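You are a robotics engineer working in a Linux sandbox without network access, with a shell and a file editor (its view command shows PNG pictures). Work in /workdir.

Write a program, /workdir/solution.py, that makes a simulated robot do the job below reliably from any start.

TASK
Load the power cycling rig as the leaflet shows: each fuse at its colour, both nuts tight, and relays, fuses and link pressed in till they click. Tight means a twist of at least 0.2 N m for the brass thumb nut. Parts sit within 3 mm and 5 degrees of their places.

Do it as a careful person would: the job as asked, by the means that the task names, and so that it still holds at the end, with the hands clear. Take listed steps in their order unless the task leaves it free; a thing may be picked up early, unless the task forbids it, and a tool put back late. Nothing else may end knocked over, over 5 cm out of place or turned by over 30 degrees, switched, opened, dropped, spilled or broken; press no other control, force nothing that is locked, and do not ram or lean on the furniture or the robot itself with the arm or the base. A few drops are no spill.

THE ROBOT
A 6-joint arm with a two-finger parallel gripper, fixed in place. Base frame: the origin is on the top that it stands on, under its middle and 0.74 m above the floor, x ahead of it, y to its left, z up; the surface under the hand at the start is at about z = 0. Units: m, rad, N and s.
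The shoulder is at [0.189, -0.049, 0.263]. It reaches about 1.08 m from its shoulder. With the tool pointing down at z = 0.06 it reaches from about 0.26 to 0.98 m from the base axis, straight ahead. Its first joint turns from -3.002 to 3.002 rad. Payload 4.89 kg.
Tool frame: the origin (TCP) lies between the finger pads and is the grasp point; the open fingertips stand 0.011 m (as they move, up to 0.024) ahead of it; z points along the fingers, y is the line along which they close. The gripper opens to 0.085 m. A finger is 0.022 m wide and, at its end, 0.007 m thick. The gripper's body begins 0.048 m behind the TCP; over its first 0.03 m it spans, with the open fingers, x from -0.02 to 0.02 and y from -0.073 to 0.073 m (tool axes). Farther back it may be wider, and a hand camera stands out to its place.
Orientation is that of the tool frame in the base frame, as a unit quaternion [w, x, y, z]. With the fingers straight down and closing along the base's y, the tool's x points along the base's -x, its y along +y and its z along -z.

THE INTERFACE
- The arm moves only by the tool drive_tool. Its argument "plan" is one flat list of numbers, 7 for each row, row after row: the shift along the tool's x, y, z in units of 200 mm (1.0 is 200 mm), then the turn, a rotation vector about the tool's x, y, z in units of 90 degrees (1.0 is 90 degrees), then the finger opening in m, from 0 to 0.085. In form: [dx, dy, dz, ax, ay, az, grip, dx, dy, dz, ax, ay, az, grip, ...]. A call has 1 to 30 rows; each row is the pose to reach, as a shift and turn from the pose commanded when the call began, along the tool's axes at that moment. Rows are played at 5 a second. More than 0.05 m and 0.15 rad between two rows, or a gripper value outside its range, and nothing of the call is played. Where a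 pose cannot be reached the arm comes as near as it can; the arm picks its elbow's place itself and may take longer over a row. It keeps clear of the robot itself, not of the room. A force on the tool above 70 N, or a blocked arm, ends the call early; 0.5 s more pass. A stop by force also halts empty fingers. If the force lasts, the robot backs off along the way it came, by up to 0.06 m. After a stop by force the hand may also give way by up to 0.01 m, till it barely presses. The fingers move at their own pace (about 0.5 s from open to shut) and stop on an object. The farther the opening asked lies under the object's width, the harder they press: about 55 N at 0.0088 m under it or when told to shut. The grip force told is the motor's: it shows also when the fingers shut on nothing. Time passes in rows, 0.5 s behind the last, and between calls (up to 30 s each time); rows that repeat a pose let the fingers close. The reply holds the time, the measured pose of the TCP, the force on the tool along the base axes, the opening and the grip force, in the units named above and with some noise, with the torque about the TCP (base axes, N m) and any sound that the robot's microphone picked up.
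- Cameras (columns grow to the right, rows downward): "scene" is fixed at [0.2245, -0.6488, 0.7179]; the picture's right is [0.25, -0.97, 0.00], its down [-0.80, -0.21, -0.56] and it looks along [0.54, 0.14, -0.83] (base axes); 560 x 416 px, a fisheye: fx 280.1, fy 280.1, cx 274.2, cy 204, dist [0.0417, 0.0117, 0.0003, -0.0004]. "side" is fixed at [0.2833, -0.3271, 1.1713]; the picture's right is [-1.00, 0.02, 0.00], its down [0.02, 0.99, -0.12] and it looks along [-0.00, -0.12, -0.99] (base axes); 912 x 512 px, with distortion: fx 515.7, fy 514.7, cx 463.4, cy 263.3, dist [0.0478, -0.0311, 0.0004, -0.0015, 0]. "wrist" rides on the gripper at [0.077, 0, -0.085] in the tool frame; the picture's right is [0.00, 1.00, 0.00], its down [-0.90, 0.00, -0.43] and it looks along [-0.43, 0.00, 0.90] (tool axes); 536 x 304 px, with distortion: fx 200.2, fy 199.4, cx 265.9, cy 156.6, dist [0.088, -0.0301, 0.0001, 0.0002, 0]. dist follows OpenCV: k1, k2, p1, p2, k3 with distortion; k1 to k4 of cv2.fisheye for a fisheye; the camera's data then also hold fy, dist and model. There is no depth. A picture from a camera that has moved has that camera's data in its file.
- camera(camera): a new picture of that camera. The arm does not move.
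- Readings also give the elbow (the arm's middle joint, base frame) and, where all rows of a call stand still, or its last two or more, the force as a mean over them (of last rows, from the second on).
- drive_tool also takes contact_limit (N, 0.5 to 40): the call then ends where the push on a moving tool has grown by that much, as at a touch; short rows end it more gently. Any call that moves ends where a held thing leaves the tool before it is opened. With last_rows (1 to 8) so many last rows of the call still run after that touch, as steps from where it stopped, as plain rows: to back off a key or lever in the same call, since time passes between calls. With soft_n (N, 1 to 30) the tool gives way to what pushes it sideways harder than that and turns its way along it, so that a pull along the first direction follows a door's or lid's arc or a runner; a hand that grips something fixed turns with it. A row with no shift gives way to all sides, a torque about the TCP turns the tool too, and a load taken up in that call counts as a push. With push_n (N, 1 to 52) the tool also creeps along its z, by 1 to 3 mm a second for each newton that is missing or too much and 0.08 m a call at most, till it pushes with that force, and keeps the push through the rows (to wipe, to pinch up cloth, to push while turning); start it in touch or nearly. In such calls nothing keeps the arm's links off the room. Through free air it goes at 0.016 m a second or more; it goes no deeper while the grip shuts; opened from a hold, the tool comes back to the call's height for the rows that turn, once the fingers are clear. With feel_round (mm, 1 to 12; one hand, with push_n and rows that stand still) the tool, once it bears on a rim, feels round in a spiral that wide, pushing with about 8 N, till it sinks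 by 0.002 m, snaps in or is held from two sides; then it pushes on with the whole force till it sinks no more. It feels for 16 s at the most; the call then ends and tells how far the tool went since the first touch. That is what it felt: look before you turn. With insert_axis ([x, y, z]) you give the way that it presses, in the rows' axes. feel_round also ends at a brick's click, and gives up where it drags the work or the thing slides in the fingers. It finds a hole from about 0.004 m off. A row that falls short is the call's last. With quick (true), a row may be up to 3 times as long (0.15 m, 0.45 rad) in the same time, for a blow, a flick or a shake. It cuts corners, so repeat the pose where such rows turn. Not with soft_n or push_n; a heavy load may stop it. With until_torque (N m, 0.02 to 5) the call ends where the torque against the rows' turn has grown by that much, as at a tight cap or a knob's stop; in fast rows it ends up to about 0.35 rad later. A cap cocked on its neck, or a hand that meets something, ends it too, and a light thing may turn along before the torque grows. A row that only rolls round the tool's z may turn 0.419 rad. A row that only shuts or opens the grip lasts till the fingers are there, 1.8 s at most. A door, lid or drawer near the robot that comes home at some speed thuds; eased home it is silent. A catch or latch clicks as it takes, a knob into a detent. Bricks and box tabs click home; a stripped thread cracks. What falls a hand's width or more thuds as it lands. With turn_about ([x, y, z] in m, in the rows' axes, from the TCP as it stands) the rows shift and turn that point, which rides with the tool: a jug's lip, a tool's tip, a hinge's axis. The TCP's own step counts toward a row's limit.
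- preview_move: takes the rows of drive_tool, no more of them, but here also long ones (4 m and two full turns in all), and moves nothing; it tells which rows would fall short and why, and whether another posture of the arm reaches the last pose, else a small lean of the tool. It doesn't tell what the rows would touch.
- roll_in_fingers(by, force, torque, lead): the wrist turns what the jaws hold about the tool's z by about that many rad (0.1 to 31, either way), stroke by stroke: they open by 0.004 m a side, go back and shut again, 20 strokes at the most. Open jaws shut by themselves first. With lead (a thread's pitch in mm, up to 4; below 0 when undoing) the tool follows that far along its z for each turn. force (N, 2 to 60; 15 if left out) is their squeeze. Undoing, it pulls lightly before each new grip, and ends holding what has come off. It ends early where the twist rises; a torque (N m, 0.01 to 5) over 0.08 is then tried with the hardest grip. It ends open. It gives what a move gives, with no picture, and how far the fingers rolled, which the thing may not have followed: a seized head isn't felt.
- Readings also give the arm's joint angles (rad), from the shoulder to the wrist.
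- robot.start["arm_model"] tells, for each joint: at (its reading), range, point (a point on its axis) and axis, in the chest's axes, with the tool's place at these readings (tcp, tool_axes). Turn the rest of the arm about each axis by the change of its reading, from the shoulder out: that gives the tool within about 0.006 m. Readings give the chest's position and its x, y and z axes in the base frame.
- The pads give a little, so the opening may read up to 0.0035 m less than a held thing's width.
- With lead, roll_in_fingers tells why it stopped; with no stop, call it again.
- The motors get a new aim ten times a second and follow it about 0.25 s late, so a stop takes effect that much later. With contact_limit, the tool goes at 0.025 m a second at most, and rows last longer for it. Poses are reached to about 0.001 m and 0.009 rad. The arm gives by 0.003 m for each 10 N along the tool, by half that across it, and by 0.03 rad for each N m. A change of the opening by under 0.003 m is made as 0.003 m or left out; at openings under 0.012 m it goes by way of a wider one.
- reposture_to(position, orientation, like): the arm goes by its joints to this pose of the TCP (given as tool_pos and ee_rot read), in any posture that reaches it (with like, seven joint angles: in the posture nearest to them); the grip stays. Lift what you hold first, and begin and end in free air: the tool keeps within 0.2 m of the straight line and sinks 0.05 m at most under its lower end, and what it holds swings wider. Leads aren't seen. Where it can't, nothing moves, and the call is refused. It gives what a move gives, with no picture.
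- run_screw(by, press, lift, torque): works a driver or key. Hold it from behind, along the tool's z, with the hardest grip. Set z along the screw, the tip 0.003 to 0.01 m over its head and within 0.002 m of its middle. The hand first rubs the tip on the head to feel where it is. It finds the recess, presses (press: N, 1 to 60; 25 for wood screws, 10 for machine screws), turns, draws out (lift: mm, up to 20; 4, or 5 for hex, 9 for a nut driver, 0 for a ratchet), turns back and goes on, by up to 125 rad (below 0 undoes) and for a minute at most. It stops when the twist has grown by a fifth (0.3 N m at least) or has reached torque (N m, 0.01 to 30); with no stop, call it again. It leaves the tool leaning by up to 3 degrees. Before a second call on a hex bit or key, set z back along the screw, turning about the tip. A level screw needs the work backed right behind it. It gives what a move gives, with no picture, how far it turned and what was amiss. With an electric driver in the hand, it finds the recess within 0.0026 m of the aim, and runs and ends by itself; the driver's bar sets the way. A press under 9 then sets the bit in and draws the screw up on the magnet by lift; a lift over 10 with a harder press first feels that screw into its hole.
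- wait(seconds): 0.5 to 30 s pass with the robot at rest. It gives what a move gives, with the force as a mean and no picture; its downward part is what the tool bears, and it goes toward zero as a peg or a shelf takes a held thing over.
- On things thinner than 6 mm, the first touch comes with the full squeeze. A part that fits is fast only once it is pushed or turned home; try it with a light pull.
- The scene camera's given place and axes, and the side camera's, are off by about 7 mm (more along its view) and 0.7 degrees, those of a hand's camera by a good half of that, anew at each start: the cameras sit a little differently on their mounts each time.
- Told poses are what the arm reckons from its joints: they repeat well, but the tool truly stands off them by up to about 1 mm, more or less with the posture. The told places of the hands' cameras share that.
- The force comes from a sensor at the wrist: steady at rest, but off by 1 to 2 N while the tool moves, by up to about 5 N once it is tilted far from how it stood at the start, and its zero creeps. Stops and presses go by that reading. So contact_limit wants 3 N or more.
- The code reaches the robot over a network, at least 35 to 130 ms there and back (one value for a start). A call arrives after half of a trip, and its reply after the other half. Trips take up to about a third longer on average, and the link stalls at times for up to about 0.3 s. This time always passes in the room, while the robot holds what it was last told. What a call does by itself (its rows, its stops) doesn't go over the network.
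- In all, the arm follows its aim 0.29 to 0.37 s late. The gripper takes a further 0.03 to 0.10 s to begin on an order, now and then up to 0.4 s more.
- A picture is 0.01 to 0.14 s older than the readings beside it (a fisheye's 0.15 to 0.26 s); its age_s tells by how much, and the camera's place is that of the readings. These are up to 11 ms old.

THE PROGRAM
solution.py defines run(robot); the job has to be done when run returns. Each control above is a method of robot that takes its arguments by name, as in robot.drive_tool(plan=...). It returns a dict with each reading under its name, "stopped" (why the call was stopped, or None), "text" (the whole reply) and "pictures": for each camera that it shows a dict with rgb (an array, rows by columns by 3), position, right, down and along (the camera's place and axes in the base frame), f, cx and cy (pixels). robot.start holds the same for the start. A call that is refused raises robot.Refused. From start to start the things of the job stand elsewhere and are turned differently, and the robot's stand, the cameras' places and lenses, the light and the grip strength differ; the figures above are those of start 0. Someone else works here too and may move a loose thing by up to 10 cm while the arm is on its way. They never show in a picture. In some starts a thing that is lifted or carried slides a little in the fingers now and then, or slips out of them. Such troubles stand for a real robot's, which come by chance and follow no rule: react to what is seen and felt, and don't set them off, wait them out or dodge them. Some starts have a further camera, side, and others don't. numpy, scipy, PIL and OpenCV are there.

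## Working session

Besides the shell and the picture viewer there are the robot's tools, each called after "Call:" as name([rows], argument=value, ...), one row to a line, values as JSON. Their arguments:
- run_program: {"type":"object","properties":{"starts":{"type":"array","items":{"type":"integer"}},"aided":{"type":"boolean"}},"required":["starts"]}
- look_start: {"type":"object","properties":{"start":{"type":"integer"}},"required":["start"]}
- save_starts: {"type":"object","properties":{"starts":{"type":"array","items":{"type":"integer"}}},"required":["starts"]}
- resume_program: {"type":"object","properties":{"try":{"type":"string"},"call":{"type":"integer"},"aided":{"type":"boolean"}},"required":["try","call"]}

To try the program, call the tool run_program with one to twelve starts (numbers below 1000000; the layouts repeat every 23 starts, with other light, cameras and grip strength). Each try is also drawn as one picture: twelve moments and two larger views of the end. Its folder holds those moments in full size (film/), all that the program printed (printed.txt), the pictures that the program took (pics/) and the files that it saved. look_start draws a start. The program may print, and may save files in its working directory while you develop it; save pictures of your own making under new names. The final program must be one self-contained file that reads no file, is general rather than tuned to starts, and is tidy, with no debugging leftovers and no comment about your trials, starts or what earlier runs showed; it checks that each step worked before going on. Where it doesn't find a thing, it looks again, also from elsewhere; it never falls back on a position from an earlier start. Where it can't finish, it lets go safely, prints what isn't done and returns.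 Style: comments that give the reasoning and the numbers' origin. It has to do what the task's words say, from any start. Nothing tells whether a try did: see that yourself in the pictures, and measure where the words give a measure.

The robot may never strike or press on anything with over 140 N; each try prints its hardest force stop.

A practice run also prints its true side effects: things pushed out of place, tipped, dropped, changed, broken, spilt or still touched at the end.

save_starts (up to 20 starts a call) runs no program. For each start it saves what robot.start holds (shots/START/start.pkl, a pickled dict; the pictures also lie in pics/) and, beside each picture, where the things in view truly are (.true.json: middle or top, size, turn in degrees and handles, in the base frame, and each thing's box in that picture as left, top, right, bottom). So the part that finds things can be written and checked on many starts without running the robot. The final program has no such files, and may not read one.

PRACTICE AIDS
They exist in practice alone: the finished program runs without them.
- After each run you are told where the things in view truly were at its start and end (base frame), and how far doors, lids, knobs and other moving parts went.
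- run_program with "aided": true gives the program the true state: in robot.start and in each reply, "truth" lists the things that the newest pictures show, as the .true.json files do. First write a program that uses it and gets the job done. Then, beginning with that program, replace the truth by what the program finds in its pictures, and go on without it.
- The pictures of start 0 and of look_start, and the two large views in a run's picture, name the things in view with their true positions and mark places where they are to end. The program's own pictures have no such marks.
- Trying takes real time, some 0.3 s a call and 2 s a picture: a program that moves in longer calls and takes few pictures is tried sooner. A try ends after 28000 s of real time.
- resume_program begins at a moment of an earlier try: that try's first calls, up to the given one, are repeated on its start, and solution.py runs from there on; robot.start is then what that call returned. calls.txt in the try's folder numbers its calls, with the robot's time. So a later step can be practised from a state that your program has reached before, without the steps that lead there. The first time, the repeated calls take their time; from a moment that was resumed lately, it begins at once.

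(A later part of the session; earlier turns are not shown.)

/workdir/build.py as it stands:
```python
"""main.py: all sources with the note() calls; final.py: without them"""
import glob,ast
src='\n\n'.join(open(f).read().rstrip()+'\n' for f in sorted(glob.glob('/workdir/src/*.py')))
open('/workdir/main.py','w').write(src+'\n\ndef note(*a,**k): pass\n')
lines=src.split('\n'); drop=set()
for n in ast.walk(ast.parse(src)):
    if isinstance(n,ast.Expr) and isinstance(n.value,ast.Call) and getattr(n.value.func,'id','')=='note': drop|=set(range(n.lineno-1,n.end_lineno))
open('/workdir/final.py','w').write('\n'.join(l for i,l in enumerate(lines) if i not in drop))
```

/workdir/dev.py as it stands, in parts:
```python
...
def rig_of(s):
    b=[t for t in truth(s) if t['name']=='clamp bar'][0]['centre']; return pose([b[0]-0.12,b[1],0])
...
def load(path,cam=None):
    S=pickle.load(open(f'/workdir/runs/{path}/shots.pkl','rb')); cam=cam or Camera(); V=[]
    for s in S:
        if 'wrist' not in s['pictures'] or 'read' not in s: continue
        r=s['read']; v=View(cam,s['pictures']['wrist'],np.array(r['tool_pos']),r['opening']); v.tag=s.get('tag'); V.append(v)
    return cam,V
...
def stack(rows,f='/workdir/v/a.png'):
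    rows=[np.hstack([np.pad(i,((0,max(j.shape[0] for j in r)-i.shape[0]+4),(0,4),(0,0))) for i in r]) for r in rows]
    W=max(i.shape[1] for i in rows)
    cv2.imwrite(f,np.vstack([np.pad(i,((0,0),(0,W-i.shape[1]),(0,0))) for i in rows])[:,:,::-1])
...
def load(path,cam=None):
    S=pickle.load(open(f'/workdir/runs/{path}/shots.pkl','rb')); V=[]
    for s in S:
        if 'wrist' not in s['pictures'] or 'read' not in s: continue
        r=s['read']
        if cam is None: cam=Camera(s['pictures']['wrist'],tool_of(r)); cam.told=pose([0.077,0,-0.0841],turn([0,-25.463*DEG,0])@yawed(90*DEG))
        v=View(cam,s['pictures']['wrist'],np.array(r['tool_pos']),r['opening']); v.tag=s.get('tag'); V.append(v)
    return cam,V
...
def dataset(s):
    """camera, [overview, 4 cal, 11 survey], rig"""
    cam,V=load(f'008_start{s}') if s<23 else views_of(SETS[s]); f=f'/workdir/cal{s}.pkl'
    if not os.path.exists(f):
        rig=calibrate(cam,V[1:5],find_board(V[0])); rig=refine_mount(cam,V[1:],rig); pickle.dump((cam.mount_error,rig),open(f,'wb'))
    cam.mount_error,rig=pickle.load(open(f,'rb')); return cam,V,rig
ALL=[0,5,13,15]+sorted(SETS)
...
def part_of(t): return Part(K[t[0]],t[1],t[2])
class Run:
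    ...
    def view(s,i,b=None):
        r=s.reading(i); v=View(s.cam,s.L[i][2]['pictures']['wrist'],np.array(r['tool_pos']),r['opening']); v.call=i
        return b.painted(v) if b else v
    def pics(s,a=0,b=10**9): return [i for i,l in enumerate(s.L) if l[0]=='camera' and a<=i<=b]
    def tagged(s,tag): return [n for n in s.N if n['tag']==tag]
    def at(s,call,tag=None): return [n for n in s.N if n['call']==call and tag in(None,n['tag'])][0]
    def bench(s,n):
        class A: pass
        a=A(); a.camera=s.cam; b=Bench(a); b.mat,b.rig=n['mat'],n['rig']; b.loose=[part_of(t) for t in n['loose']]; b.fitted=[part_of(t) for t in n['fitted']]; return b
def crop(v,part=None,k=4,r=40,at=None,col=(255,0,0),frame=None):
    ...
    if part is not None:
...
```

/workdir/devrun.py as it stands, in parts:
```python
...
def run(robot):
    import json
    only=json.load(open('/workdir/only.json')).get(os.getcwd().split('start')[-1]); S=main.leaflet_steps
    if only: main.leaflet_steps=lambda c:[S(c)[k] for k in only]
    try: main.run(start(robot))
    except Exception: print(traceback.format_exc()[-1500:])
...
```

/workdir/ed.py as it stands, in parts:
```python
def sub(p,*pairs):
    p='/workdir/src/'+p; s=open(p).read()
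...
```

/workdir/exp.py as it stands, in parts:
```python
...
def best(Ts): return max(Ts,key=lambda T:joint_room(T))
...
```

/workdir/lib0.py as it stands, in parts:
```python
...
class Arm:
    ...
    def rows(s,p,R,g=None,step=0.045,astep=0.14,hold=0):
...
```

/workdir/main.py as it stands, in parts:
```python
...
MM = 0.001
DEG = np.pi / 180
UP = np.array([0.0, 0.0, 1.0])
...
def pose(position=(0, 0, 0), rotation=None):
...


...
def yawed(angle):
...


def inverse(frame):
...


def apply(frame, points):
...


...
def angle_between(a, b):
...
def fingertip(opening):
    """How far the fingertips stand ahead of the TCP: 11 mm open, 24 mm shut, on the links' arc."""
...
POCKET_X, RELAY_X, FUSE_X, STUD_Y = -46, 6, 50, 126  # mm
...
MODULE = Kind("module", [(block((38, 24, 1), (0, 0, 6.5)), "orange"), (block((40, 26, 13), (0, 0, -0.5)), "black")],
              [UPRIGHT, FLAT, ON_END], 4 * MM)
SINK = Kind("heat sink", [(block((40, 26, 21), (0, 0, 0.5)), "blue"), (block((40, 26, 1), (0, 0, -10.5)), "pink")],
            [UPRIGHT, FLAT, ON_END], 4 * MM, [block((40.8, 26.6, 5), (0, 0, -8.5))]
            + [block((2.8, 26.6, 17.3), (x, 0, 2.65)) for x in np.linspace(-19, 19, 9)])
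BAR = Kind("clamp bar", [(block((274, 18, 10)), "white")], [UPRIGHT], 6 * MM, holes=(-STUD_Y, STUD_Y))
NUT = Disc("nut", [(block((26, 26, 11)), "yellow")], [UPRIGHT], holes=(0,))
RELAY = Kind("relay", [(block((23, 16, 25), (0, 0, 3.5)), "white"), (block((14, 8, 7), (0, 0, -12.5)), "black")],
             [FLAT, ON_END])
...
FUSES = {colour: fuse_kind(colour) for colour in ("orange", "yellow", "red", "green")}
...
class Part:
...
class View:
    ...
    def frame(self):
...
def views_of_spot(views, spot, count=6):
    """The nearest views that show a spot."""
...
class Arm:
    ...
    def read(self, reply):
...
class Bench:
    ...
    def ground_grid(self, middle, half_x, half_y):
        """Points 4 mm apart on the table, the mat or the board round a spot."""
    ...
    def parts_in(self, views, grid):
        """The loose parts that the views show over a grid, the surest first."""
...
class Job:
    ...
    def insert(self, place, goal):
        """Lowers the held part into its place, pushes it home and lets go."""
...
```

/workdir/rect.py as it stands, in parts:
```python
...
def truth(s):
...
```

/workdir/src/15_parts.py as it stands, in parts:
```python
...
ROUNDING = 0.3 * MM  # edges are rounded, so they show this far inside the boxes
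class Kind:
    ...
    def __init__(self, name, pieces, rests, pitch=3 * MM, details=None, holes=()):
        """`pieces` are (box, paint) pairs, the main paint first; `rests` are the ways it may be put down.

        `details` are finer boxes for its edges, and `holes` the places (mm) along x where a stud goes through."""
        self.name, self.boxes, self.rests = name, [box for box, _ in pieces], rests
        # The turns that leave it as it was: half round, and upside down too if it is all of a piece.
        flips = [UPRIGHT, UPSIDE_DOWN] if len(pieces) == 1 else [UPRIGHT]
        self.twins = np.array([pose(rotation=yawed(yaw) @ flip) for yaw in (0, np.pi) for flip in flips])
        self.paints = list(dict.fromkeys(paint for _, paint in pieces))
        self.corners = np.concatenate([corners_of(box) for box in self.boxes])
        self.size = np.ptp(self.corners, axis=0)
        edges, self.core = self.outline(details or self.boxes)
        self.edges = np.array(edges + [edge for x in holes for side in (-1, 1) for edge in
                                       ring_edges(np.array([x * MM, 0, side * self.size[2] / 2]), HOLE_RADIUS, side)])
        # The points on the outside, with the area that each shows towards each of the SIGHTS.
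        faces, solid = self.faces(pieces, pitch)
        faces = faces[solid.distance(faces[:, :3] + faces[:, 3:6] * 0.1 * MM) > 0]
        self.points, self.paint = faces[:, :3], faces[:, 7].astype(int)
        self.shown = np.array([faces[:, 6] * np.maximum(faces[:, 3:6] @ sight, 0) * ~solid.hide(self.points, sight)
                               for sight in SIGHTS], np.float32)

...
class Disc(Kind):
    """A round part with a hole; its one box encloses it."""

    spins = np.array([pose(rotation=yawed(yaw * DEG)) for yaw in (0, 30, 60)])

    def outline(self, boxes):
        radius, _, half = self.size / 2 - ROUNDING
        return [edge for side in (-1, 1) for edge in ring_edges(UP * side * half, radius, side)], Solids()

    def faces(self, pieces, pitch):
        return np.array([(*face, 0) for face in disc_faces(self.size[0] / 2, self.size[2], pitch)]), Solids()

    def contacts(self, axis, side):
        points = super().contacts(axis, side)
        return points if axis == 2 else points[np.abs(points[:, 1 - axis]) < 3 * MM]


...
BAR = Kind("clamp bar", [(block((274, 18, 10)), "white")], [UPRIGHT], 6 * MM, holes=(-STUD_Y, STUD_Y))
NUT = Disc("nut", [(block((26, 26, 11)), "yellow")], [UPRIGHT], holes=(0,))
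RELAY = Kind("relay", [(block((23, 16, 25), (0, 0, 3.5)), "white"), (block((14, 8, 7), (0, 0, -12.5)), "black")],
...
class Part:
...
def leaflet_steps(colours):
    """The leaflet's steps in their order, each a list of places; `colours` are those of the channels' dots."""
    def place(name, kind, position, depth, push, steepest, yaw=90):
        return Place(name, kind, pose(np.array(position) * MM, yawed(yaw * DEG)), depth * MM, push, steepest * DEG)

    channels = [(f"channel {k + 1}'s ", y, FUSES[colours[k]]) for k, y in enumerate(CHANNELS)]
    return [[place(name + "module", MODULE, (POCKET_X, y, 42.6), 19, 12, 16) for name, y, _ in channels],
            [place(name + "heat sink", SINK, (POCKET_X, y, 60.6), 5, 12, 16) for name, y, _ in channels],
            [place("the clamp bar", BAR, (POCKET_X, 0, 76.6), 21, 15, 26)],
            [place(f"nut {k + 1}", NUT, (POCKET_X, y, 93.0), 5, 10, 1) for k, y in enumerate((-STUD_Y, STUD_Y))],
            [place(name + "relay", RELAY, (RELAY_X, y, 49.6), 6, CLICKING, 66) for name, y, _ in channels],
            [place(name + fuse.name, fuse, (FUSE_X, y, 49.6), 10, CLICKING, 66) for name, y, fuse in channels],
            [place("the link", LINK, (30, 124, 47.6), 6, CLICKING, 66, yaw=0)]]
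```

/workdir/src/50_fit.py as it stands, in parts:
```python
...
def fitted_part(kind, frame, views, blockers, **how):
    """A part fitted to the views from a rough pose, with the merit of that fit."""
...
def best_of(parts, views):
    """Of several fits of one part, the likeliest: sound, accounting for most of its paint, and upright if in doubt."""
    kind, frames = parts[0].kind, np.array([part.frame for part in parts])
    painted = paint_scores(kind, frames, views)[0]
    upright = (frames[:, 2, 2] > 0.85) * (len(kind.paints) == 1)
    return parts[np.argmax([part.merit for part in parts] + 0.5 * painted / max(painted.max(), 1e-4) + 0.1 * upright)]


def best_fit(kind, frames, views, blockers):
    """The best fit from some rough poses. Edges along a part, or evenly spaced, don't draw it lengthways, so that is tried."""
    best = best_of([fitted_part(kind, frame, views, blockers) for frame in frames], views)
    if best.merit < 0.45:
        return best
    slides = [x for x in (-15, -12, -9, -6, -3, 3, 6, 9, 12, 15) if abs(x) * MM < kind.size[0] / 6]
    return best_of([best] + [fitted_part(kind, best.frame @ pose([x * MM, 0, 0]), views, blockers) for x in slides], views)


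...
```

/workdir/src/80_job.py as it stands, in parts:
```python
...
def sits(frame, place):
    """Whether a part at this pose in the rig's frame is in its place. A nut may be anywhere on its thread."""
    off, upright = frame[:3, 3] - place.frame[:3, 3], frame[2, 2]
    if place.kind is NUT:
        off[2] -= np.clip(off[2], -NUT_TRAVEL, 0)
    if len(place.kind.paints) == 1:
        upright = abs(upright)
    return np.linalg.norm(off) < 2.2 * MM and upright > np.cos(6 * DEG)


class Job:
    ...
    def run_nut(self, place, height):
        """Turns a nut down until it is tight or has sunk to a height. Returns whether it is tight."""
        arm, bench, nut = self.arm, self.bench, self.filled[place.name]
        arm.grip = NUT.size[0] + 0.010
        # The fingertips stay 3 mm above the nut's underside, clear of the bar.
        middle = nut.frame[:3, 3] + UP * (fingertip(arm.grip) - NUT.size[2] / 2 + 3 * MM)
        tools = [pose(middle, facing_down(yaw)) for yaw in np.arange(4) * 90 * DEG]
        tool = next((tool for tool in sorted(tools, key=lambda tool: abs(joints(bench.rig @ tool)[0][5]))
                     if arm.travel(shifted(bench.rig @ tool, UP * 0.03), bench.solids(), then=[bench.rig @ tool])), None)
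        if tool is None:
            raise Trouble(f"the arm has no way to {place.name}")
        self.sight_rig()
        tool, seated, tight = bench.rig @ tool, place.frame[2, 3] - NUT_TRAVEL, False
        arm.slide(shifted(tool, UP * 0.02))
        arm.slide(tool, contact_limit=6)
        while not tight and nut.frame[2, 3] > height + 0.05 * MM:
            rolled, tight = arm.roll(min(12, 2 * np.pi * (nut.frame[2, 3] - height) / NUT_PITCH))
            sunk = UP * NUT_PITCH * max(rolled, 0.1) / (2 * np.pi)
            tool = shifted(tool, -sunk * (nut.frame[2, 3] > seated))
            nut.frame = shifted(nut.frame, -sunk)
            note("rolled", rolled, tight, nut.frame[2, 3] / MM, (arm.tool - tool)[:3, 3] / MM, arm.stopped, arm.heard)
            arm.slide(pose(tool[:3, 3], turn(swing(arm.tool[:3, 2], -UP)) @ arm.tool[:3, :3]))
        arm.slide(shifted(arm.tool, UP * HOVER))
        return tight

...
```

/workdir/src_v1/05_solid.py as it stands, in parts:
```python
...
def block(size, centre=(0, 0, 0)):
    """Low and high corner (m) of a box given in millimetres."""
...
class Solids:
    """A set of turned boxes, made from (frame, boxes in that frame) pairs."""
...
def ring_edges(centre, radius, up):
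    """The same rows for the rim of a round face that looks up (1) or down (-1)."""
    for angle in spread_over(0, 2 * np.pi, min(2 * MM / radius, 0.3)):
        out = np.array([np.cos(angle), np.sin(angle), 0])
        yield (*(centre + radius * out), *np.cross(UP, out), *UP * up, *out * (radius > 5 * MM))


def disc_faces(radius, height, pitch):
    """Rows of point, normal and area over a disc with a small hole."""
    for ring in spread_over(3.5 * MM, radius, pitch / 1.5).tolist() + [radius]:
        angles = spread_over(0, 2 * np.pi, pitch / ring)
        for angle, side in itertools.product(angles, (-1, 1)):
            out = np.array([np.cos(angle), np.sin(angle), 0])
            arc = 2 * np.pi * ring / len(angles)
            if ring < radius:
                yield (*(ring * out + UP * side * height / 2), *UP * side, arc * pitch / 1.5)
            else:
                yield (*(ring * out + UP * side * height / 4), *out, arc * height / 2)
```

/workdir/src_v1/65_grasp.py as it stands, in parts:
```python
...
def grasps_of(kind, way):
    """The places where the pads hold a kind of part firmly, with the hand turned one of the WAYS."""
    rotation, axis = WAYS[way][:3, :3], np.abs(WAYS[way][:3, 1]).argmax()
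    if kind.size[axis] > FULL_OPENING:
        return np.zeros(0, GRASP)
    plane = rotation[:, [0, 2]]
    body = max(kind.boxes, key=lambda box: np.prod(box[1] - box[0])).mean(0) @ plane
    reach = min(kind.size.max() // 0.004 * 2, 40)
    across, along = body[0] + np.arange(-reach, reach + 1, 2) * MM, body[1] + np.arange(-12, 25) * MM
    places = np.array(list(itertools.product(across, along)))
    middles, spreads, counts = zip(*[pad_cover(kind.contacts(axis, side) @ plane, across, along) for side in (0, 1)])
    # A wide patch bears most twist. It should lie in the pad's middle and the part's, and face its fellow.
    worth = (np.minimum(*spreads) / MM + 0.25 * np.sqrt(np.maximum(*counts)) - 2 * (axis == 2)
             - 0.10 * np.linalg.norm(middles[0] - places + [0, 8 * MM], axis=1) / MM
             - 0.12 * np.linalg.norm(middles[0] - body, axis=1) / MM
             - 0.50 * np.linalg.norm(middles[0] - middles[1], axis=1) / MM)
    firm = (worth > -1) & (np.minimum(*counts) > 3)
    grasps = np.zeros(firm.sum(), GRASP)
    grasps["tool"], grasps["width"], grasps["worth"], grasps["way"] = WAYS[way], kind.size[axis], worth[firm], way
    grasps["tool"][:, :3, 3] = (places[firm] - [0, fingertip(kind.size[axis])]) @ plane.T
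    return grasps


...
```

View /workdir/v/a.png

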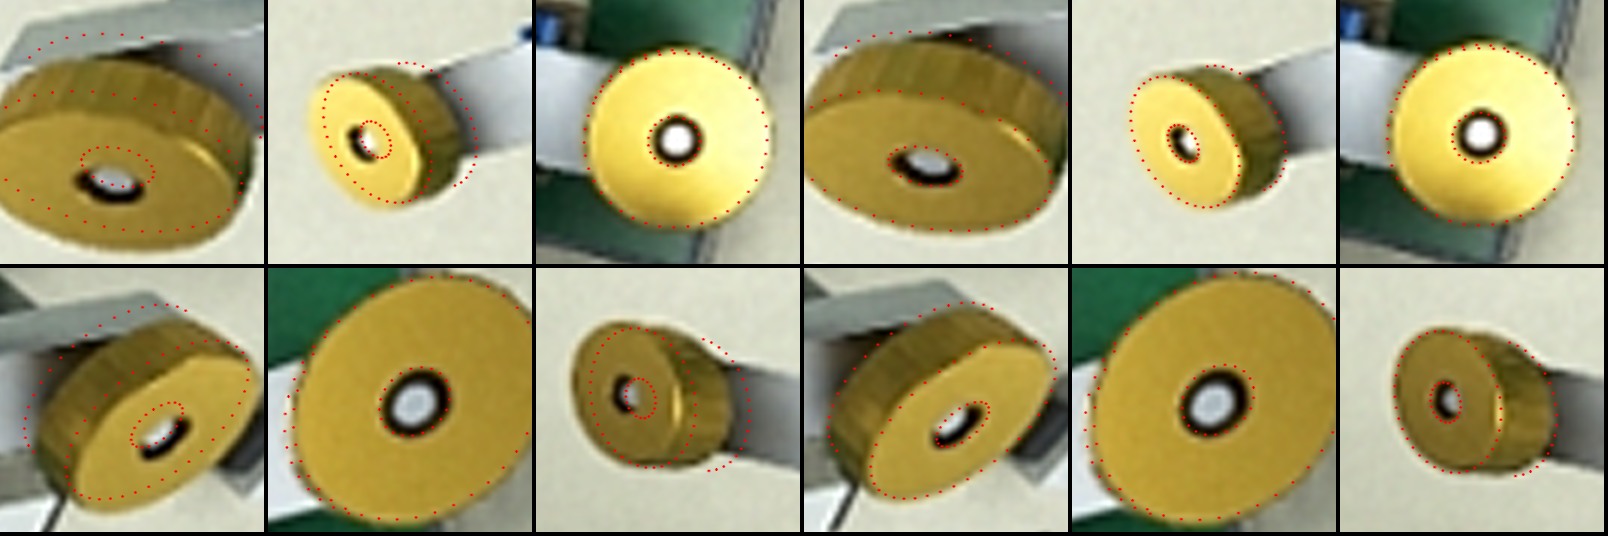

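```bash
cd /workdir && export OMP_NUM_THREADS=1 OPENBLAS_NUM_THREADS=1 && cat > t32.py <<'E'
from dev import *
o=[]
for s in ALL:
    rig,P=pickle.load(open(f'v/parts{s}.pkl','rb'))
    for n,f,m in P:
        if n=='nut': o.append('%d:%s/%.0f'%(s,(apply(inverse(rig),f[:3,3])/MM).round().astype(int).tolist(),min(angle_between(f[:3,2],UP),angle_between(f[:3,2],-UP))/DEG))
print(' '.join(o))
R=Run('017_start43'); rows=[]
for c in (317,346):
    n=R.at(c,'close'); B=R.bench(n); V=[R.view(i,B) for i in R.pics(0,c)[-3:]]+[R.view(i,B) for i in R.pics(c+1,c+12)[:2]]
    p=min([part_of(t) for t in n['loose'] if t[0]=='nut'],key=lambda p:np.linalg.norm(apply(inverse(B.rig),p.frame[:3,3])/MM-n['args'][2]))
    rows.append([crop(v,None,5,30,frame=p.frame) for v in V[:4]]+[crop(V[4],None,5,30,frame=B.rig@pose(np.array([-46,-126 if c==317 else 126,120])*MM))])
stack(rows)
E
python3 t32.py
```

```text
0:[167, -55, 17]/1 0:[183, 65, 17]/0 5:[176, 107, 16]/1 5:[203, -81, 10]/15 13:[164, -121, 17]/2 13:[181, 129, 16]/1 15:[203, 59, 13]/47 15:[178, -112, 17]/0 23:[167, -55, 17]/1 23:[183, 65, 16]/1 24:[192, -107, 16]/1 24:[182, 117, 16]/1 25:[202, -100, 12]/53 25:[171, 90, 16]/2 26:[171, 90, 16]/1 26:[173, -125, 17]/2 27:[183, 53, 16]/1 27:[202, -98, 12]/51 28:[176, 107, 16]/1 28:[204, -81, 10]/20 29:[171, -90, 16]/1 29:[183, 134, 17]/4 30:[157, -54, 16]/3 30:[167, 120, 16]/2 31:[188, 115, 16]/1 31:[193, -81, 17]/2 32:[204, -110, 11]/18 32:[204, 40, 11]/18 33:[175, 80, 17]/1 33:[190, -125, 17]/2 34:[160, 71, 16]/1 34:[181, -124, 16]/1 35:[187, -116, 16]/1 35:[160, 58, 16]/0 37:[171, 90, 17]/1 37:[165, -22, 17]/2
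```

View /workdir/v/a.png

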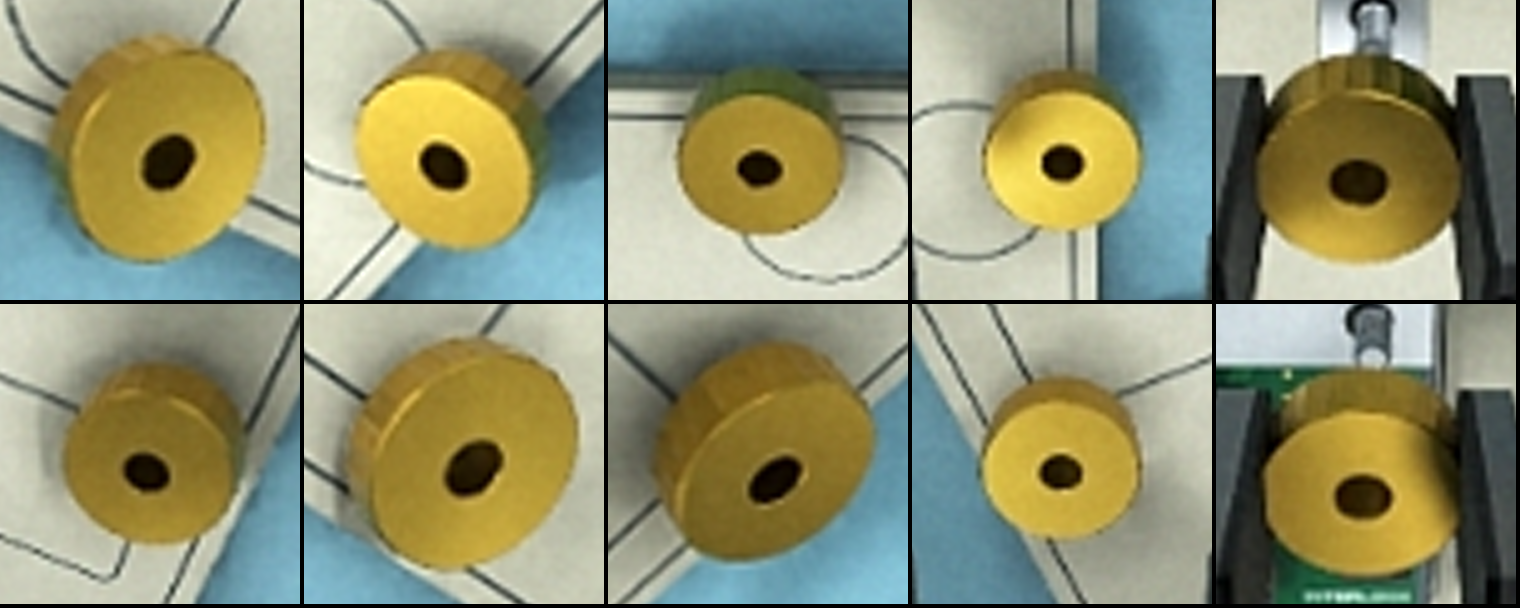

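```bash
cd /workdir && export OMP_NUM_THREADS=1 OPENBLAS_NUM_THREADS=1 && cat > t32.py <<'E'
from dev import *
rows=[]
for s in (15,25,27):
    cam,V,rig=dataset(s); _,P=pickle.load(open(f'v/parts{s}.pkl','rb'))
    f=min([f for n,f,m in P if n=='nut'],key=lambda f:abs(f[2,2]))
    rows.append([crop(v,Part(NUT,f),7,16) for v in views_of_spot(V[1:],f[:3,3],7)])
stack(rows)
E
python3 t32.py
```

```text
(no output)
```

View /workdir/v/a.png

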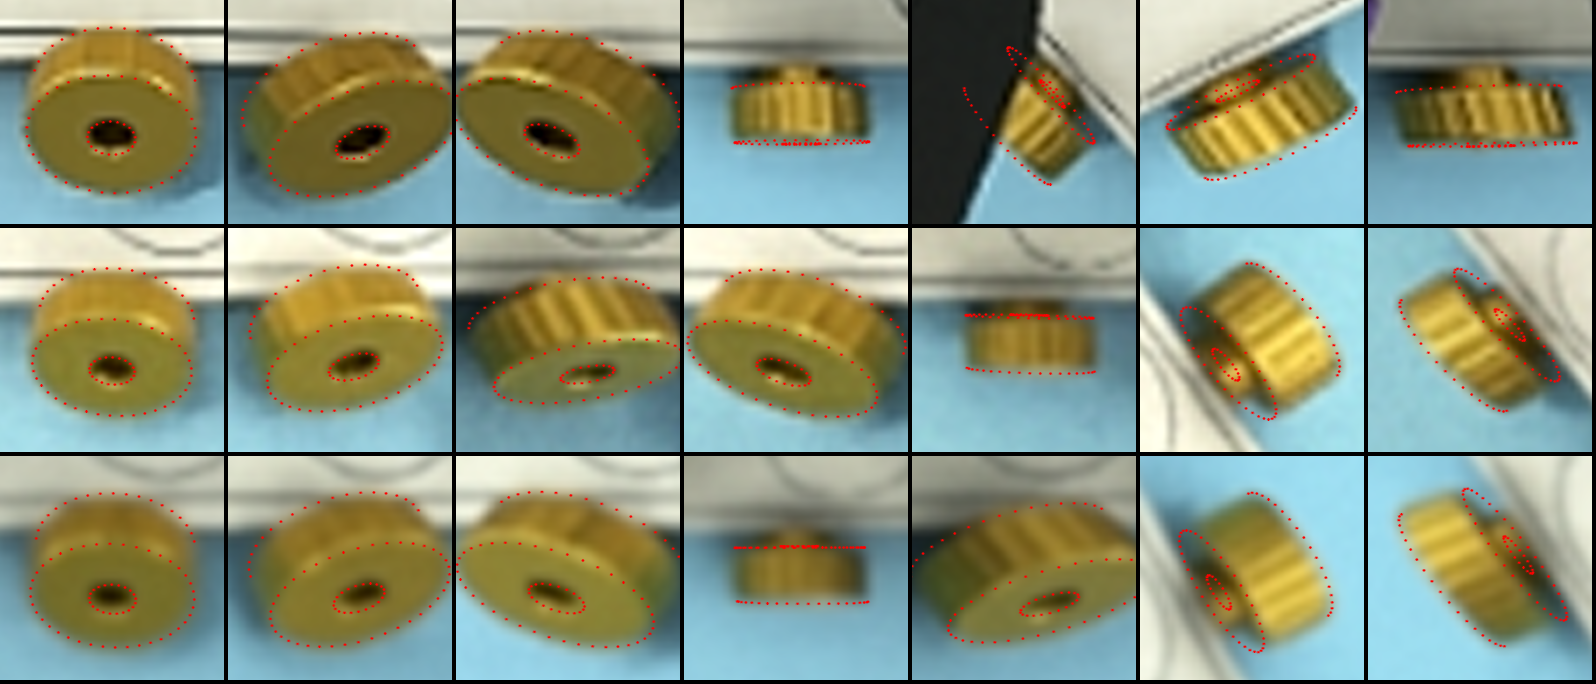

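```bash
cd /workdir && export OMP_NUM_THREADS=1 OPENBLAS_NUM_THREADS=1
cat > /tmp/e.py <<'E'
from ed import *
sub('15_parts.py',
('''    """A round part with a hole; its one box encloses it."""
''','''    """A round part with a hole and a boss under it; its boxes enclose the two."""
'''),
('''        radius, _, half = self.size / 2 - ROUNDING
        return [edge for side in (-1, 1) for edge in ring_edges(UP * side * half, radius, side)], Solids()
''','''        (low, high), (boss, _) = [box + [[ROUNDING], [-ROUNDING]] for box in boxes]
        rims = [(high[2], high[0], 1), (low[2], high[0], -1), (boss[2], -boss[0], -1)]
        spoke = [np.array([low, high]) * [0.96, 0.26, 1]]  # six of them fill the disc
        return ([edge for height, radius, up in rims for edge in ring_edges(UP * height, radius, up)],
                Solids([(pose(rotation=yawed(yaw * DEG)), spoke) for yaw in range(0, 180, 30)]))
'''),
('''        return np.array([(*face, 0) for face in disc_faces(self.size[0] / 2, self.size[2], pitch)]), Solids()
''','''        rows = [(*face, 0) for (low, high), _ in pieces for face in disc_faces(high[0], low[2], high[2], pitch)]
        return np.array(rows), self.core
'''),
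('''NUT = Disc("nut", [(block((26, 26, 11)), "yellow")], [UPRIGHT], holes=(0,))''',
'''NUT = Disc("nut", [(block((26, 26, 11), (0, 0, 1.5)), "yellow"), (block((11, 11, 3), (0, 0, -5.5)), "yellow")],
           [UPRIGHT, FLAT], holes=(0,))'''),
('(POCKET_X, y, 93.0)','(POCKET_X, y, 94.5)'))
sub('05_solid.py',
('def disc_faces(radius, height, pitch):','def disc_faces(radius, bottom, top, pitch):'),
('''            if ring < radius:
                yield (*(ring * out + UP * side * height / 2), *UP * side, arc * pitch / 1.5)
            else:
                yield (*(ring * out + UP * side * height / 4), *out, arc * height / 2)''',
'''            middle, half = ring * out + UP * (bottom + top) / 2, (top - bottom) / 2
            if ring < radius:
                yield (*(middle + UP * side * half), *UP * side, arc * pitch / 1.5)
            else:
                yield (*(middle + UP * side * half / 2), *out, arc * half)'''),
('*out * (radius > 5 * MM))','*out * (radius > 4 * MM))'))
sub('80_job.py',
('''    off, upright = frame[:3, 3] - place.frame[:3, 3], frame[2, 2]
''','''    off, upright = frame[:3, 3] - place.frame[:3, 3], (frame @ place.kind.twins)[:, 2, 2].max()
'''),
('''    if len(place.kind.paints) == 1:
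        upright = abs(upright)
''',''),
('''        # The fingertips stay 3 mm above the nut's underside, clear of the bar.
        middle = nut.frame[:3, 3] + UP * (fingertip(arm.grip) - NUT.size[2] / 2 + 3 * MM)''',
'''        # The fingertips stay 4 mm above the nut's underside, clear of the bar.
        middle = nut.frame[:3, 3] + UP * (fingertip(arm.grip) - NUT.size[2] / 2 + 4 * MM)'''))
sub('50_fit.py',
('upright = (frames[:, 2, 2] > 0.85) * (len(kind.paints) == 1)','upright = (frames[:, 2, 2] > 0.55) * (len(kind.paints) == 1)'),
('''    """The best fit from some rough poses. Edges along a part, or evenly spaced, don't draw it lengthways, so that is tried."""
''','''    """The best fit from some rough poses.

    Edges along a part, or evenly spaced, don't draw it lengthways, nor turn it over, so both are tried."""
'''),
('''    slides = [x for x in (-15, -12, -9, -6, -3, 3, 6, 9, 12, 15) if abs(x) * MM < kind.size[0] / 6]
    return best_of([best] + [fitted_part(kind, best.frame @ pose([x * MM, 0, 0]), views, blockers) for x in slides], views)
''','''    changes = [pose([x, 0, 0]) for x in np.r_[-15:0:3, 3:16:3] * MM if abs(x) < kind.size[0] / 6]
    changes.append(pose(2 * kind.middle, UPSIDE_DOWN))
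    return best_of([best] + [fitted_part(kind, best.frame @ change, views, blockers) for change in changes], views)
'''))
sub('15_parts.py',('''        self.size = np.ptp(self.corners, axis=0)
''','''        self.size = np.ptp(self.corners, axis=0)
        self.middle = max(self.boxes, key=lambda box: np.prod(box[1] - box[0])).mean(0)  # of its body
'''))
sub('65_grasp.py',('body = max(kind.boxes, key=lambda box: np.prod(box[1] - box[0])).mean(0) @ plane','body = kind.middle @ plane'))
E
cat ed.py; python3 /tmp/e.py 2>&1 || PYTHONPATH=/workdir python3 /tmp/e.py; python3 build.py; cat t20.py
```

```text
def sub(p,*pairs):
    p='/workdir/src/'+p; s=open(p).read()
    for a,b in pairs:
        assert a in s,(p,a)
        s=s.replace(a,b)
    open(p,'w').write(s)
def between(p,a,b,new):
    p='/workdir/src/'+p; s=open(p).read(); i=s.index(a); j=s.index(b,i) if b else len(s)
    open(p,'w').write(s[:i]+new+s[j:])
# re-run the close-look detection on logged views
from dev import *
def job(a):
    R=Run(a); out=[]
    for n in R.tagged('close'):
        p=part_of(n['keep'][0])
        if len(sys.argv)>2 and sys.argv[2] not in p.kind.name: continue
        b=R.bench(n); V=[R.view(i,b) for _,i in n['keep'][1]]; t=time.time()
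        F=[q for q in b.parts_in(V,b.ground_grid(p.frame[:3,3],0.05,0.05)) if q.kind is p.kind]
        q=min(F,key=lambda q:np.linalg.norm(q.frame[:3,3]-p.frame[:3,3]))
        print(a,n['call'],p.kind.name,'%.2f>%.2f'%(p.merit,q.merit),np.round((q.frame-p.frame)[:3,3]*1000,1),'tilt %.0f>%.0f'%(angle_between(p.frame[:3,2],UP)/DEG,angle_between(q.frame[:3,2],UP)/DEG),'%.1fs'%(time.time()-t))
job(sys.argv[1])
```

```bash
cd /workdir && export OMP_NUM_THREADS=1 OPENBLAS_NUM_THREADS=1 && cat > t20.py <<'E'
# re-run the close-look detection on logged views, against the start's truth
from dev import *
import main; main.note=lambda *a,**k:None
KN={'test module':MODULE,'heat sink':SINK,'clamp bar':BAR,'plug-in relay':RELAY,**{c+' fuse':k for c,k in FUSES.items()}}
def job(a):
    R=Run(a); out=a+':'; s=int(R.name.split('start')[1])%23; TR=truth(s)
    for n in R.tagged('close'):
        p=part_of(n['keep'][0])
        if not any(k in p.kind.name for k in sys.argv[1].split(',')): continue
        b=R.bench(n); V=[R.view(i,b) for _,i in n['keep'][1]]; t=time.time(); dx=b.mat[:3,3]-rig_of(s)[:3,3]-[0.0007,0,0]
        F=[q for q in b.parts_in(V,b.ground_grid(p.frame[:3,3],0.05,0.05)) if q.kind is p.kind]
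        if not F: out+=' | %d %s NONE'%(n['call'],p.kind.name); continue
        q=min(F,key=lambda q:np.linalg.norm(q.frame[:3,3]-p.frame[:3,3]))
        T=[t for t in TR if KN[t['name']] is p.kind and np.linalg.norm(t['centre']-q.frame[:3,3])<0.015]
        out+=' | %s m%.2f t%.0f z%.1f'%(p.kind.name[:4],q.merit,angle_between(q.frame[:3,2],UP)/DEG,q.frame[2,3]/MM)
        if T: out+=' e%.1f/%.0f'%(np.linalg.norm(q.frame[:3,3]-dx-T[0]['centre'])/MM,angle_between(q.frame[:3,2],UP)/DEG-T[0]['tilt'])
    print(out,flush=True)
if __name__=='__main__':
    import multiprocessing as mp
    cv2.setNumThreads(1)
    with mp.Pool(2) as p: p.map(job,sys.argv[2:],1)
E
time python3 t20.py sink,nut 017_start43 017_start42 017_start41 016_start0; python3 t31.py 017_start43 | grep nut
```

```text
017_start43: | heat m1.15 t1 z19.4 e0.5/1 | heat m1.16 t0 z19.4 e0.5/0 | heat m1.11 t0 z19.2 e0.5/0 | heat m1.16 t0 z18.9 e0.4/0 | nut m1.13 t1 z15.8 | nut m1.07 t2 z15.8
017_start41: | heat m1.08 t1 z18.8 e1.1/1 | heat m1.10 t1 z18.8 e1.0/1 | heat m1.10 t1 z18.6 e1.4/1 | heat m1.11 t1 z18.9 e1.3/1
017_start42: | heat m0.98 t1 z19.8 e2.5/1 | heat m0.95 t2 z19.7 e1.2/2 | heat m0.94 t0 z19.6 e0.5/0 | heat m1.00 t2 z19.3 e13.2/2 | heat m0.94 t1 z19.0 e8.5/1 | heat m0.97 t0 z19.4 e11.1/0 | heat m1.01 t1 z19.5 e3.5/1 | heat m0.97 t1 z19.5 | heat m0.98 t1 z19.5 | heat m0.97 t1 z19.4 e4.7/1 | heat m0.96 t1 z19.6 | heat m0.84 t17 z29.3 | heat m0.80 t13 z24.6 | heat m0.85 t2 z18.7 | heat m0.97 t13 z15.0 e5.2/-3 | heat m0.91 t1 z19.7
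016_start0: | heat m1.16 t1 z18.6 e0.4/1 | heat m1.11 t0 z19.0 e0.3/0 | heat m1.12 t16 z16.6 e0.3/-0 | heat m1.12 t21 z17.6 e0.5/-1 | heat m1.06 t90 z28.0 e9.3/90 | heat m1.08 t91 z25.5 e7.0/91 | heat m0.95 t90 z27.8 e8.9/90 | heat m1.00 t89 z26.3 e7.6/89 | heat m0.97 t90 z27.8 e9.1/90 | heat m0.95 t89 z20.7 | heat m1.15 t0 z18.8 | heat m1.04 t90 z28.0 e9.3/90 | heat m1.14 t90 z28.1 e9.3/90 | heat m1.01 t90 z28.0 e9.3/90 | heat m1.05 t90 z27.9 e9.1/90 | heat m1.04 t90 z28.2 e9.4/90
43 408 nut 1 old 0.45 new 1.13 edge 0.73 [-0.1  0.4 -5.8] 0.6 True
43 408 nut 2 old 0.35 new 1.13 edge 0.71 [ 0.2  0.4 -5.8] 0.8 True
real	1m9.145s
user	1m42.978s
sys	0m0.913s
```

```bash
cd /workdir && python3 - <<'E'
s=open('devrun.py').read()
s=s.replace("""    only=json.load(open('/workdir/only.json')).get(os.getcwd().split('start')[-1]); S=main.leaflet_steps
""","""    cfg=json.load(open('/workdir/only.json')); only=cfg.get(os.getcwd().split('start')[-1]); S=main.leaflet_steps
    main.MOST_SETBACKS=cfg.get('setbacks',main.MOST_SETBACKS); t0=time.time(); G=main.Job.go_on
    main.Job.go_on=lambda s: G(s) if time.time()-t0<cfg.get('limit',1e9) else print('TIME LIMIT')
""")
open('devrun.py','w').write(s)
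E
echo '{"46":[4,5,6],"47":[4,5,6],"48":[4,5,6],"setbacks":3,"limit":3300}' > only.json
cat > solution.py <<'E'
import sys
sys.path.insert(0, '/workdir')
from devrun import run
E
python3 build.py
```

```text
(no output)
```

Call:
run_program(starts=[44,45,46,47,48])

```text
start 44: the program ran to its end; ended at 1457 s after 933 calls; force stops 1, the hardest at 70 N; side effects: none; picture: runs/021_start44/film.png
truly, at the start (base frame, m): test module middle [0.486, -0.676, 0.015], turned -94.0 degrees; heat sink middle [0.29, -0.844, 0.019], turned 104.0 degrees; test module middle [0.288, -0.714, 0.015], turned -2.0 degrees; heat sink middle [0.395, -0.734, 0.019], turned 131.0 degrees; test module middle [0.452, -0.832, 0.015], turned -180.0 degrees; heat sink middle [0.378, -0.856, 0.019], turned 64.0 degrees; test module middle [0.476, -0.927, 0.013], turned 146.0 degrees; heat sink middle [0.305, -0.783, 0.019], turned -7.0 degrees; clamp bar middle [0.414, -0.54, 0.021], turned 90.0 degrees; plug-in relay middle [0.395, -0.362, 0.026], turned 90.0 degrees; orange fuse middle [0.475, -0.238, 0.013], turned 9.0 degrees; plug-in relay middle [0.432, -0.317, 0.016], turned -10.0 degrees; yellow fuse middle [0.452, -0.362, 0.026], turned 90.0 degrees; plug-in relay middle [0.336, -0.232, 0.016], turned -154.0 degrees; red fuse middle [0.452, -0.191, 0.026], turned 90.0 degrees; plug-in relay middle [0.343, -0.165, 0.016], turned 61.0 degrees
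truly, at the end (base frame, m): test module middle [0.249, -0.625, 0.043], turned -89.0 degrees; heat sink middle [0.248, -0.569, 0.061], turned 90.0 degrees; test module middle [0.247, -0.514, 0.043], turned 91.0 degrees; heat sink middle [0.247, -0.513, 0.061], turned -89.0 degrees; test module middle [0.248, -0.57, 0.043], turned -89.0 degrees; heat sink middle [0.247, -0.457, 0.06], turned -90.0 degrees; test module middle [0.247, -0.458, 0.043], turned -89.0 degrees; heat sink middle [0.249, -0.625, 0.061], turned 91.0 degrees; clamp bar middle [0.247, -0.541, 0.077], turned 91.0 degrees; plug-in relay middle [0.301, -0.625, 0.05], turned 91.0 degrees; orange fuse middle [0.32, -0.284, 0.013], turned 0.0 degrees; plug-in relay middle [0.3, -0.512, 0.05], turned -90.0 degrees; yellow fuse middle [0.344, -0.569, 0.05], turned 91.0 degrees; plug-in relay middle [0.299, -0.457, 0.05], turned -90.0 degrees; red fuse middle [0.343, -0.512, 0.05], turned 91.0 degrees; plug-in relay middle [0.3, -0.569, 0.05], turned -90.0 degrees
Setback: there is no part in the fingers.
Setback: the hand met something.
Setback: the relay isn't where it was.
TIME LIMIT
Not done: channel 1's orange fuse, channel 2's yellow fuse, channel 3's red fuse, channel 4's green fuse, the link.

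start 45: the program ran to its end; ended at 1575 s after 974 calls; force stops 0; side effects: none; picture: runs/021_start45/film.png
truly, at the start (base frame, m): test module middle [0.452, -0.718, 0.015], turned 180.0 degrees; heat sink middle [0.506, -0.775, 0.015], turned 94.0 degrees; test module middle [0.288, -0.731, 0.015], turned -107.0 degrees; heat sink middle [0.305, -0.9, 0.019], turned 173.0 degrees; test module middle [0.498, -0.873, 0.013], turned 126.0 degrees; heat sink middle [0.328, -0.836, 0.019], turned -118.0 degrees; test module middle [0.396, -0.874, 0.015], turned -131.0 degrees; heat sink middle [0.448, -0.775, 0.019], turned 102.0 degrees; clamp bar middle [0.414, -0.54, 0.021], turned 90.0 degrees; plug-in relay middle [0.369, -0.363, 0.016], turned 175.0 degrees; orange fuse middle [0.474, -0.271, 0.013], turned 75.0 degrees; plug-in relay middle [0.368, -0.321, 0.016], turned 100.0 degrees; yellow fuse middle [0.469, -0.404, 0.013], turned -124.0 degrees; plug-in relay middle [0.344, -0.233, 0.016], turned -13.0 degrees; red fuse middle [0.476, -0.17, 0.013], turned 79.0 degrees; plug-in relay middle [0.315, -0.164, 0.016], turned -108.0 degrees
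truly, at the end (base frame, m): test module middle [0.249, -0.623, 0.043], turned -91.0 degrees; heat sink middle [0.249, -0.511, 0.061], turned 89.0 degrees; test module middle [0.249, -0.568, 0.043], turned -90.0 degrees; heat sink middle [0.25, -0.456, 0.06], turned -90.0 degrees; test module middle [0.25, -0.456, 0.043], turned 91.0 degrees; heat sink middle [0.249, -0.623, 0.061], turned -90.0 degrees; test module middle [0.249, -0.512, 0.043], turned 90.0 degrees; heat sink middle [0.249, -0.568, 0.061], turned 90.0 degrees; clamp bar middle [0.249, -0.539, 0.077], turned 90.0 degrees; plug-in relay middle [0.301, -0.512, 0.05], turned -90.0 degrees; orange fuse middle [0.474, -0.271, 0.013], turned 75.0 degrees; plug-in relay middle [0.301, -0.568, 0.05], turned -90.0 degrees; yellow fuse middle [0.345, -0.567, 0.05], turned -90.0 degrees; plug-in relay middle [0.301, -0.623, 0.05], turned -90.0 degrees; red fuse middle [0.476, -0.17, 0.013], turned 79.0 degrees; plug-in relay middle [0.301, -0.455, 0.05], turned -90.0 degrees
Setback: there is no part in the fingers.
Setback: the arm has no way to carry the heat sink.
Setback: there is no part in the fingers.
TIME LIMIT
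Not done: channel 1's orange fuse, channel 2's yellow fuse, channel 3's red fuse, channel 4's green fuse, the link.

start 46: the program ran to its end; ended at 615 s after 455 calls; force stops 0; side effects: none; picture: runs/021_start46/film.png
truly, at the start (base frame, m): test module middle [0.255, -0.777, 0.015], turned -100.0 degrees; heat sink middle [0.269, -0.682, 0.019], turned 45.0 degrees; test module middle [0.317, -0.624, 0.015], turned 83.0 degrees; heat sink middle [0.308, -0.762, 0.019], turned 80.0 degrees; test module middle [0.451, -0.59, 0.013], turned 46.0 degrees; heat sink middle [0.45, -0.727, 0.017], turned 171.0 degrees; test module middle [0.365, -0.757, 0.015], turned 109.0 degrees; heat sink middle [0.444, -0.642, 0.018], turned -174.0 degrees; clamp bar middle [0.364, -0.44, 0.021], turned 90.0 degrees; plug-in relay middle [0.295, -0.276, 0.016], turned -165.0 degrees; orange fuse middle [0.38, -0.107, 0.013], turned 176.0 degrees; plug-in relay middle [0.267, -0.187, 0.016], turned -45.0 degrees; yellow fuse middle [0.429, -0.245, 0.013], turned -54.0 degrees; plug-in relay middle [0.278, -0.146, 0.016], turned -82.0 degrees; red fuse middle [0.367, -0.05, 0.01], turned -161.0 degrees; plug-in relay middle [0.316, -0.08, 0.016], turned -141.0 degrees
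truly, at the end (base frame, m): test module middle [0.255, -0.777, 0.015], turned -100.0 degrees; heat sink middle [0.269, -0.682, 0.019], turned 45.0 degrees; test module middle [0.317, -0.624, 0.015], turned 83.0 degrees; heat sink middle [0.308, -0.762, 0.019], turned 80.0 degrees; test module middle [0.451, -0.59, 0.012], turned 46.0 degrees; heat sink middle [0.45, -0.727, 0.016], turned 173.0 degrees; test module middle [0.365, -0.757, 0.015], turned 109.0 degrees; heat sink middle [0.445, -0.642, 0.018], turned -176.0 degrees; clamp bar middle [0.364, -0.44, 0.021], turned 90.0 degrees; plug-in relay middle [0.251, -0.524, 0.05], turned -90.0 degrees; orange fuse middle [0.295, -0.523, 0.05], turned -90.0 degrees; plug-in relay middle [0.251, -0.412, 0.05], turned -89.0 degrees; yellow fuse middle [0.295, -0.468, 0.05], turned -90.0 degrees; plug-in relay middle [0.251, -0.356, 0.05], turned -90.0 degrees; red fuse middle [0.295, -0.412, 0.05], turned -91.0 degrees; plug-in relay middle [0.251, -0.468, 0.05], turned -90.0 degrees
Not done: tightening the nuts.

start 47: the program ran to its end; ended at 546 s after 441 calls; force stops 0; side effects: none; picture: runs/021_start47/film.png
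truly, at the start (base frame, m): test module middle [0.505, -0.794, 0.015], turned -105.0 degrees; heat sink middle [0.538, -0.563, 0.019], turned 1.0 degrees; test module middle [0.377, -0.85, 0.015], turned -107.0 degrees; heat sink middle [0.524, -0.706, 0.019], turned -141.0 degrees; test module middle [0.358, -0.929, 0.013], turned -69.0 degrees; heat sink middle [0.456, -0.899, 0.019], turned -73.0 degrees; test module middle [0.339, -0.718, 0.015], turned -53.0 degrees; heat sink middle [0.537, -0.871, 0.019], turned -175.0 degrees; clamp bar middle [0.464, -0.54, 0.021], turned 90.0 degrees; plug-in relay middle [0.376, -0.361, 0.016], turned 179.0 degrees; orange fuse middle [0.525, -0.211, 0.012], turned 128.0 degrees; plug-in relay middle [0.447, -0.334, 0.016], turned -104.0 degrees; yellow fuse middle [0.55, -0.373, 0.01], turned 63.0 degrees; plug-in relay middle [0.472, -0.249, 0.016], turned 166.0 degrees; red fuse middle [0.502, -0.15, 0.01], turned 157.0 degrees; plug-in relay middle [0.408, -0.188, 0.016], turned 157.0 degrees
truly, at the end (base frame, m): test module middle [0.505, -0.794, 0.015], turned -105.0 degrees; heat sink middle [0.538, -0.563, 0.019], turned 1.0 degrees; test module middle [0.377, -0.85, 0.015], turned -107.0 degrees; heat sink middle [0.524, -0.706, 0.019], turned -141.0 degrees; test module middle [0.358, -0.93, 0.013], turned -70.0 degrees; heat sink middle [0.456, -0.899, 0.019], turned -73.0 degrees; test module middle [0.339, -0.718, 0.015], turned -53.0 degrees; heat sink middle [0.537, -0.871, 0.019], turned -175.0 degrees; clamp bar middle [0.464, -0.54, 0.021], turned 90.0 degrees; plug-in relay middle [0.351, -0.623, 0.05], turned -90.0 degrees; orange fuse middle [0.395, -0.623, 0.05], turned -90.0 degrees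; plug-in relay middle [0.351, -0.456, 0.05], turned -90.0 degrees; yellow fuse middle [0.395, -0.568, 0.05], turned -90.0 degrees; plug-in relay middle [0.351, -0.512, 0.05], turned -90.0 degrees; red fuse middle [0.395, -0.511, 0.05], turned -91.0 degrees; plug-in relay middle [0.351, -0.568, 0.05], turned -90.0 degrees
Not done: tightening the nuts.

start 48: the program ran to its end; ended at 744 s after 588 calls; force stops 0; side effects: none; picture: runs/021_start48/film.png
truly, at the start (base frame, m): test module middle [0.449, -0.682, 0.012], turned 88.0 degrees; heat sink middle [0.435, -0.74, 0.019], turned -94.0 degrees; test module middle [0.419, -0.446, 0.015], turned 180.0 degrees; heat sink middle [0.257, -0.743, 0.019], turned 19.0 degrees; test module middle [0.356, -0.809, 0.015], turned 76.0 degrees; heat sink middle [0.274, -0.822, 0.019], turned -87.0 degrees; test module middle [0.318, -0.728, 0.015], turned -162.0 degrees; heat sink middle [0.434, -0.861, 0.019], turned -175.0 degrees; clamp bar middle [0.364, -0.49, 0.021], turned 90.0 degrees; plug-in relay middle [0.345, -0.312, 0.026], turned 90.0 degrees; orange fuse middle [0.402, -0.198, 0.026], turned 90.0 degrees; plug-in relay middle [0.289, -0.239, 0.016], turned 176.0 degrees; yellow fuse middle [0.406, -0.359, 0.013], turned -163.0 degrees; plug-in relay middle [0.289, -0.172, 0.016], turned -178.0 degrees; red fuse middle [0.402, -0.141, 0.026], turned 90.0 degrees; plug-in relay middle [0.264, -0.139, 0.016], turned -86.0 degrees
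truly, at the end (base frame, m): test module middle [0.45, -0.682, 0.011], turned 90.0 degrees; heat sink middle [0.435, -0.74, 0.019], turned -94.0 degrees; test module middle [0.419, -0.446, 0.015], turned 180.0 degrees; heat sink middle [0.257, -0.743, 0.019], turned 19.0 degrees; test module middle [0.356, -0.809, 0.015], turned 76.0 degrees; heat sink middle [0.274, -0.822, 0.019], turned -87.0 degrees; test module middle [0.318, -0.728, 0.015], turned -162.0 degrees; heat sink middle [0.434, -0.861, 0.019], turned -175.0 degrees; clamp bar middle [0.356, -0.488, 0.021], turned 86.0 degrees; plug-in relay middle [0.251, -0.405, 0.05], turned -90.0 degrees; orange fuse middle [0.295, -0.573, 0.05], turned -90.0 degrees; plug-in relay middle [0.251, -0.462, 0.05], turned -91.0 degrees; yellow fuse middle [0.295, -0.518, 0.05], turned -90.0 degrees; plug-in relay middle [0.251, -0.518, 0.05], turned -91.0 degrees; red fuse middle [0.295, -0.462, 0.05], turned -90.0 degrees; plug-in relay middle [0.251, -0.574, 0.05], turned -90.0 degrees
Setback: no part was found for channel 4's relay.
Setback: the link has slid too far in the fingers.
Not done: tightening the nuts.
```

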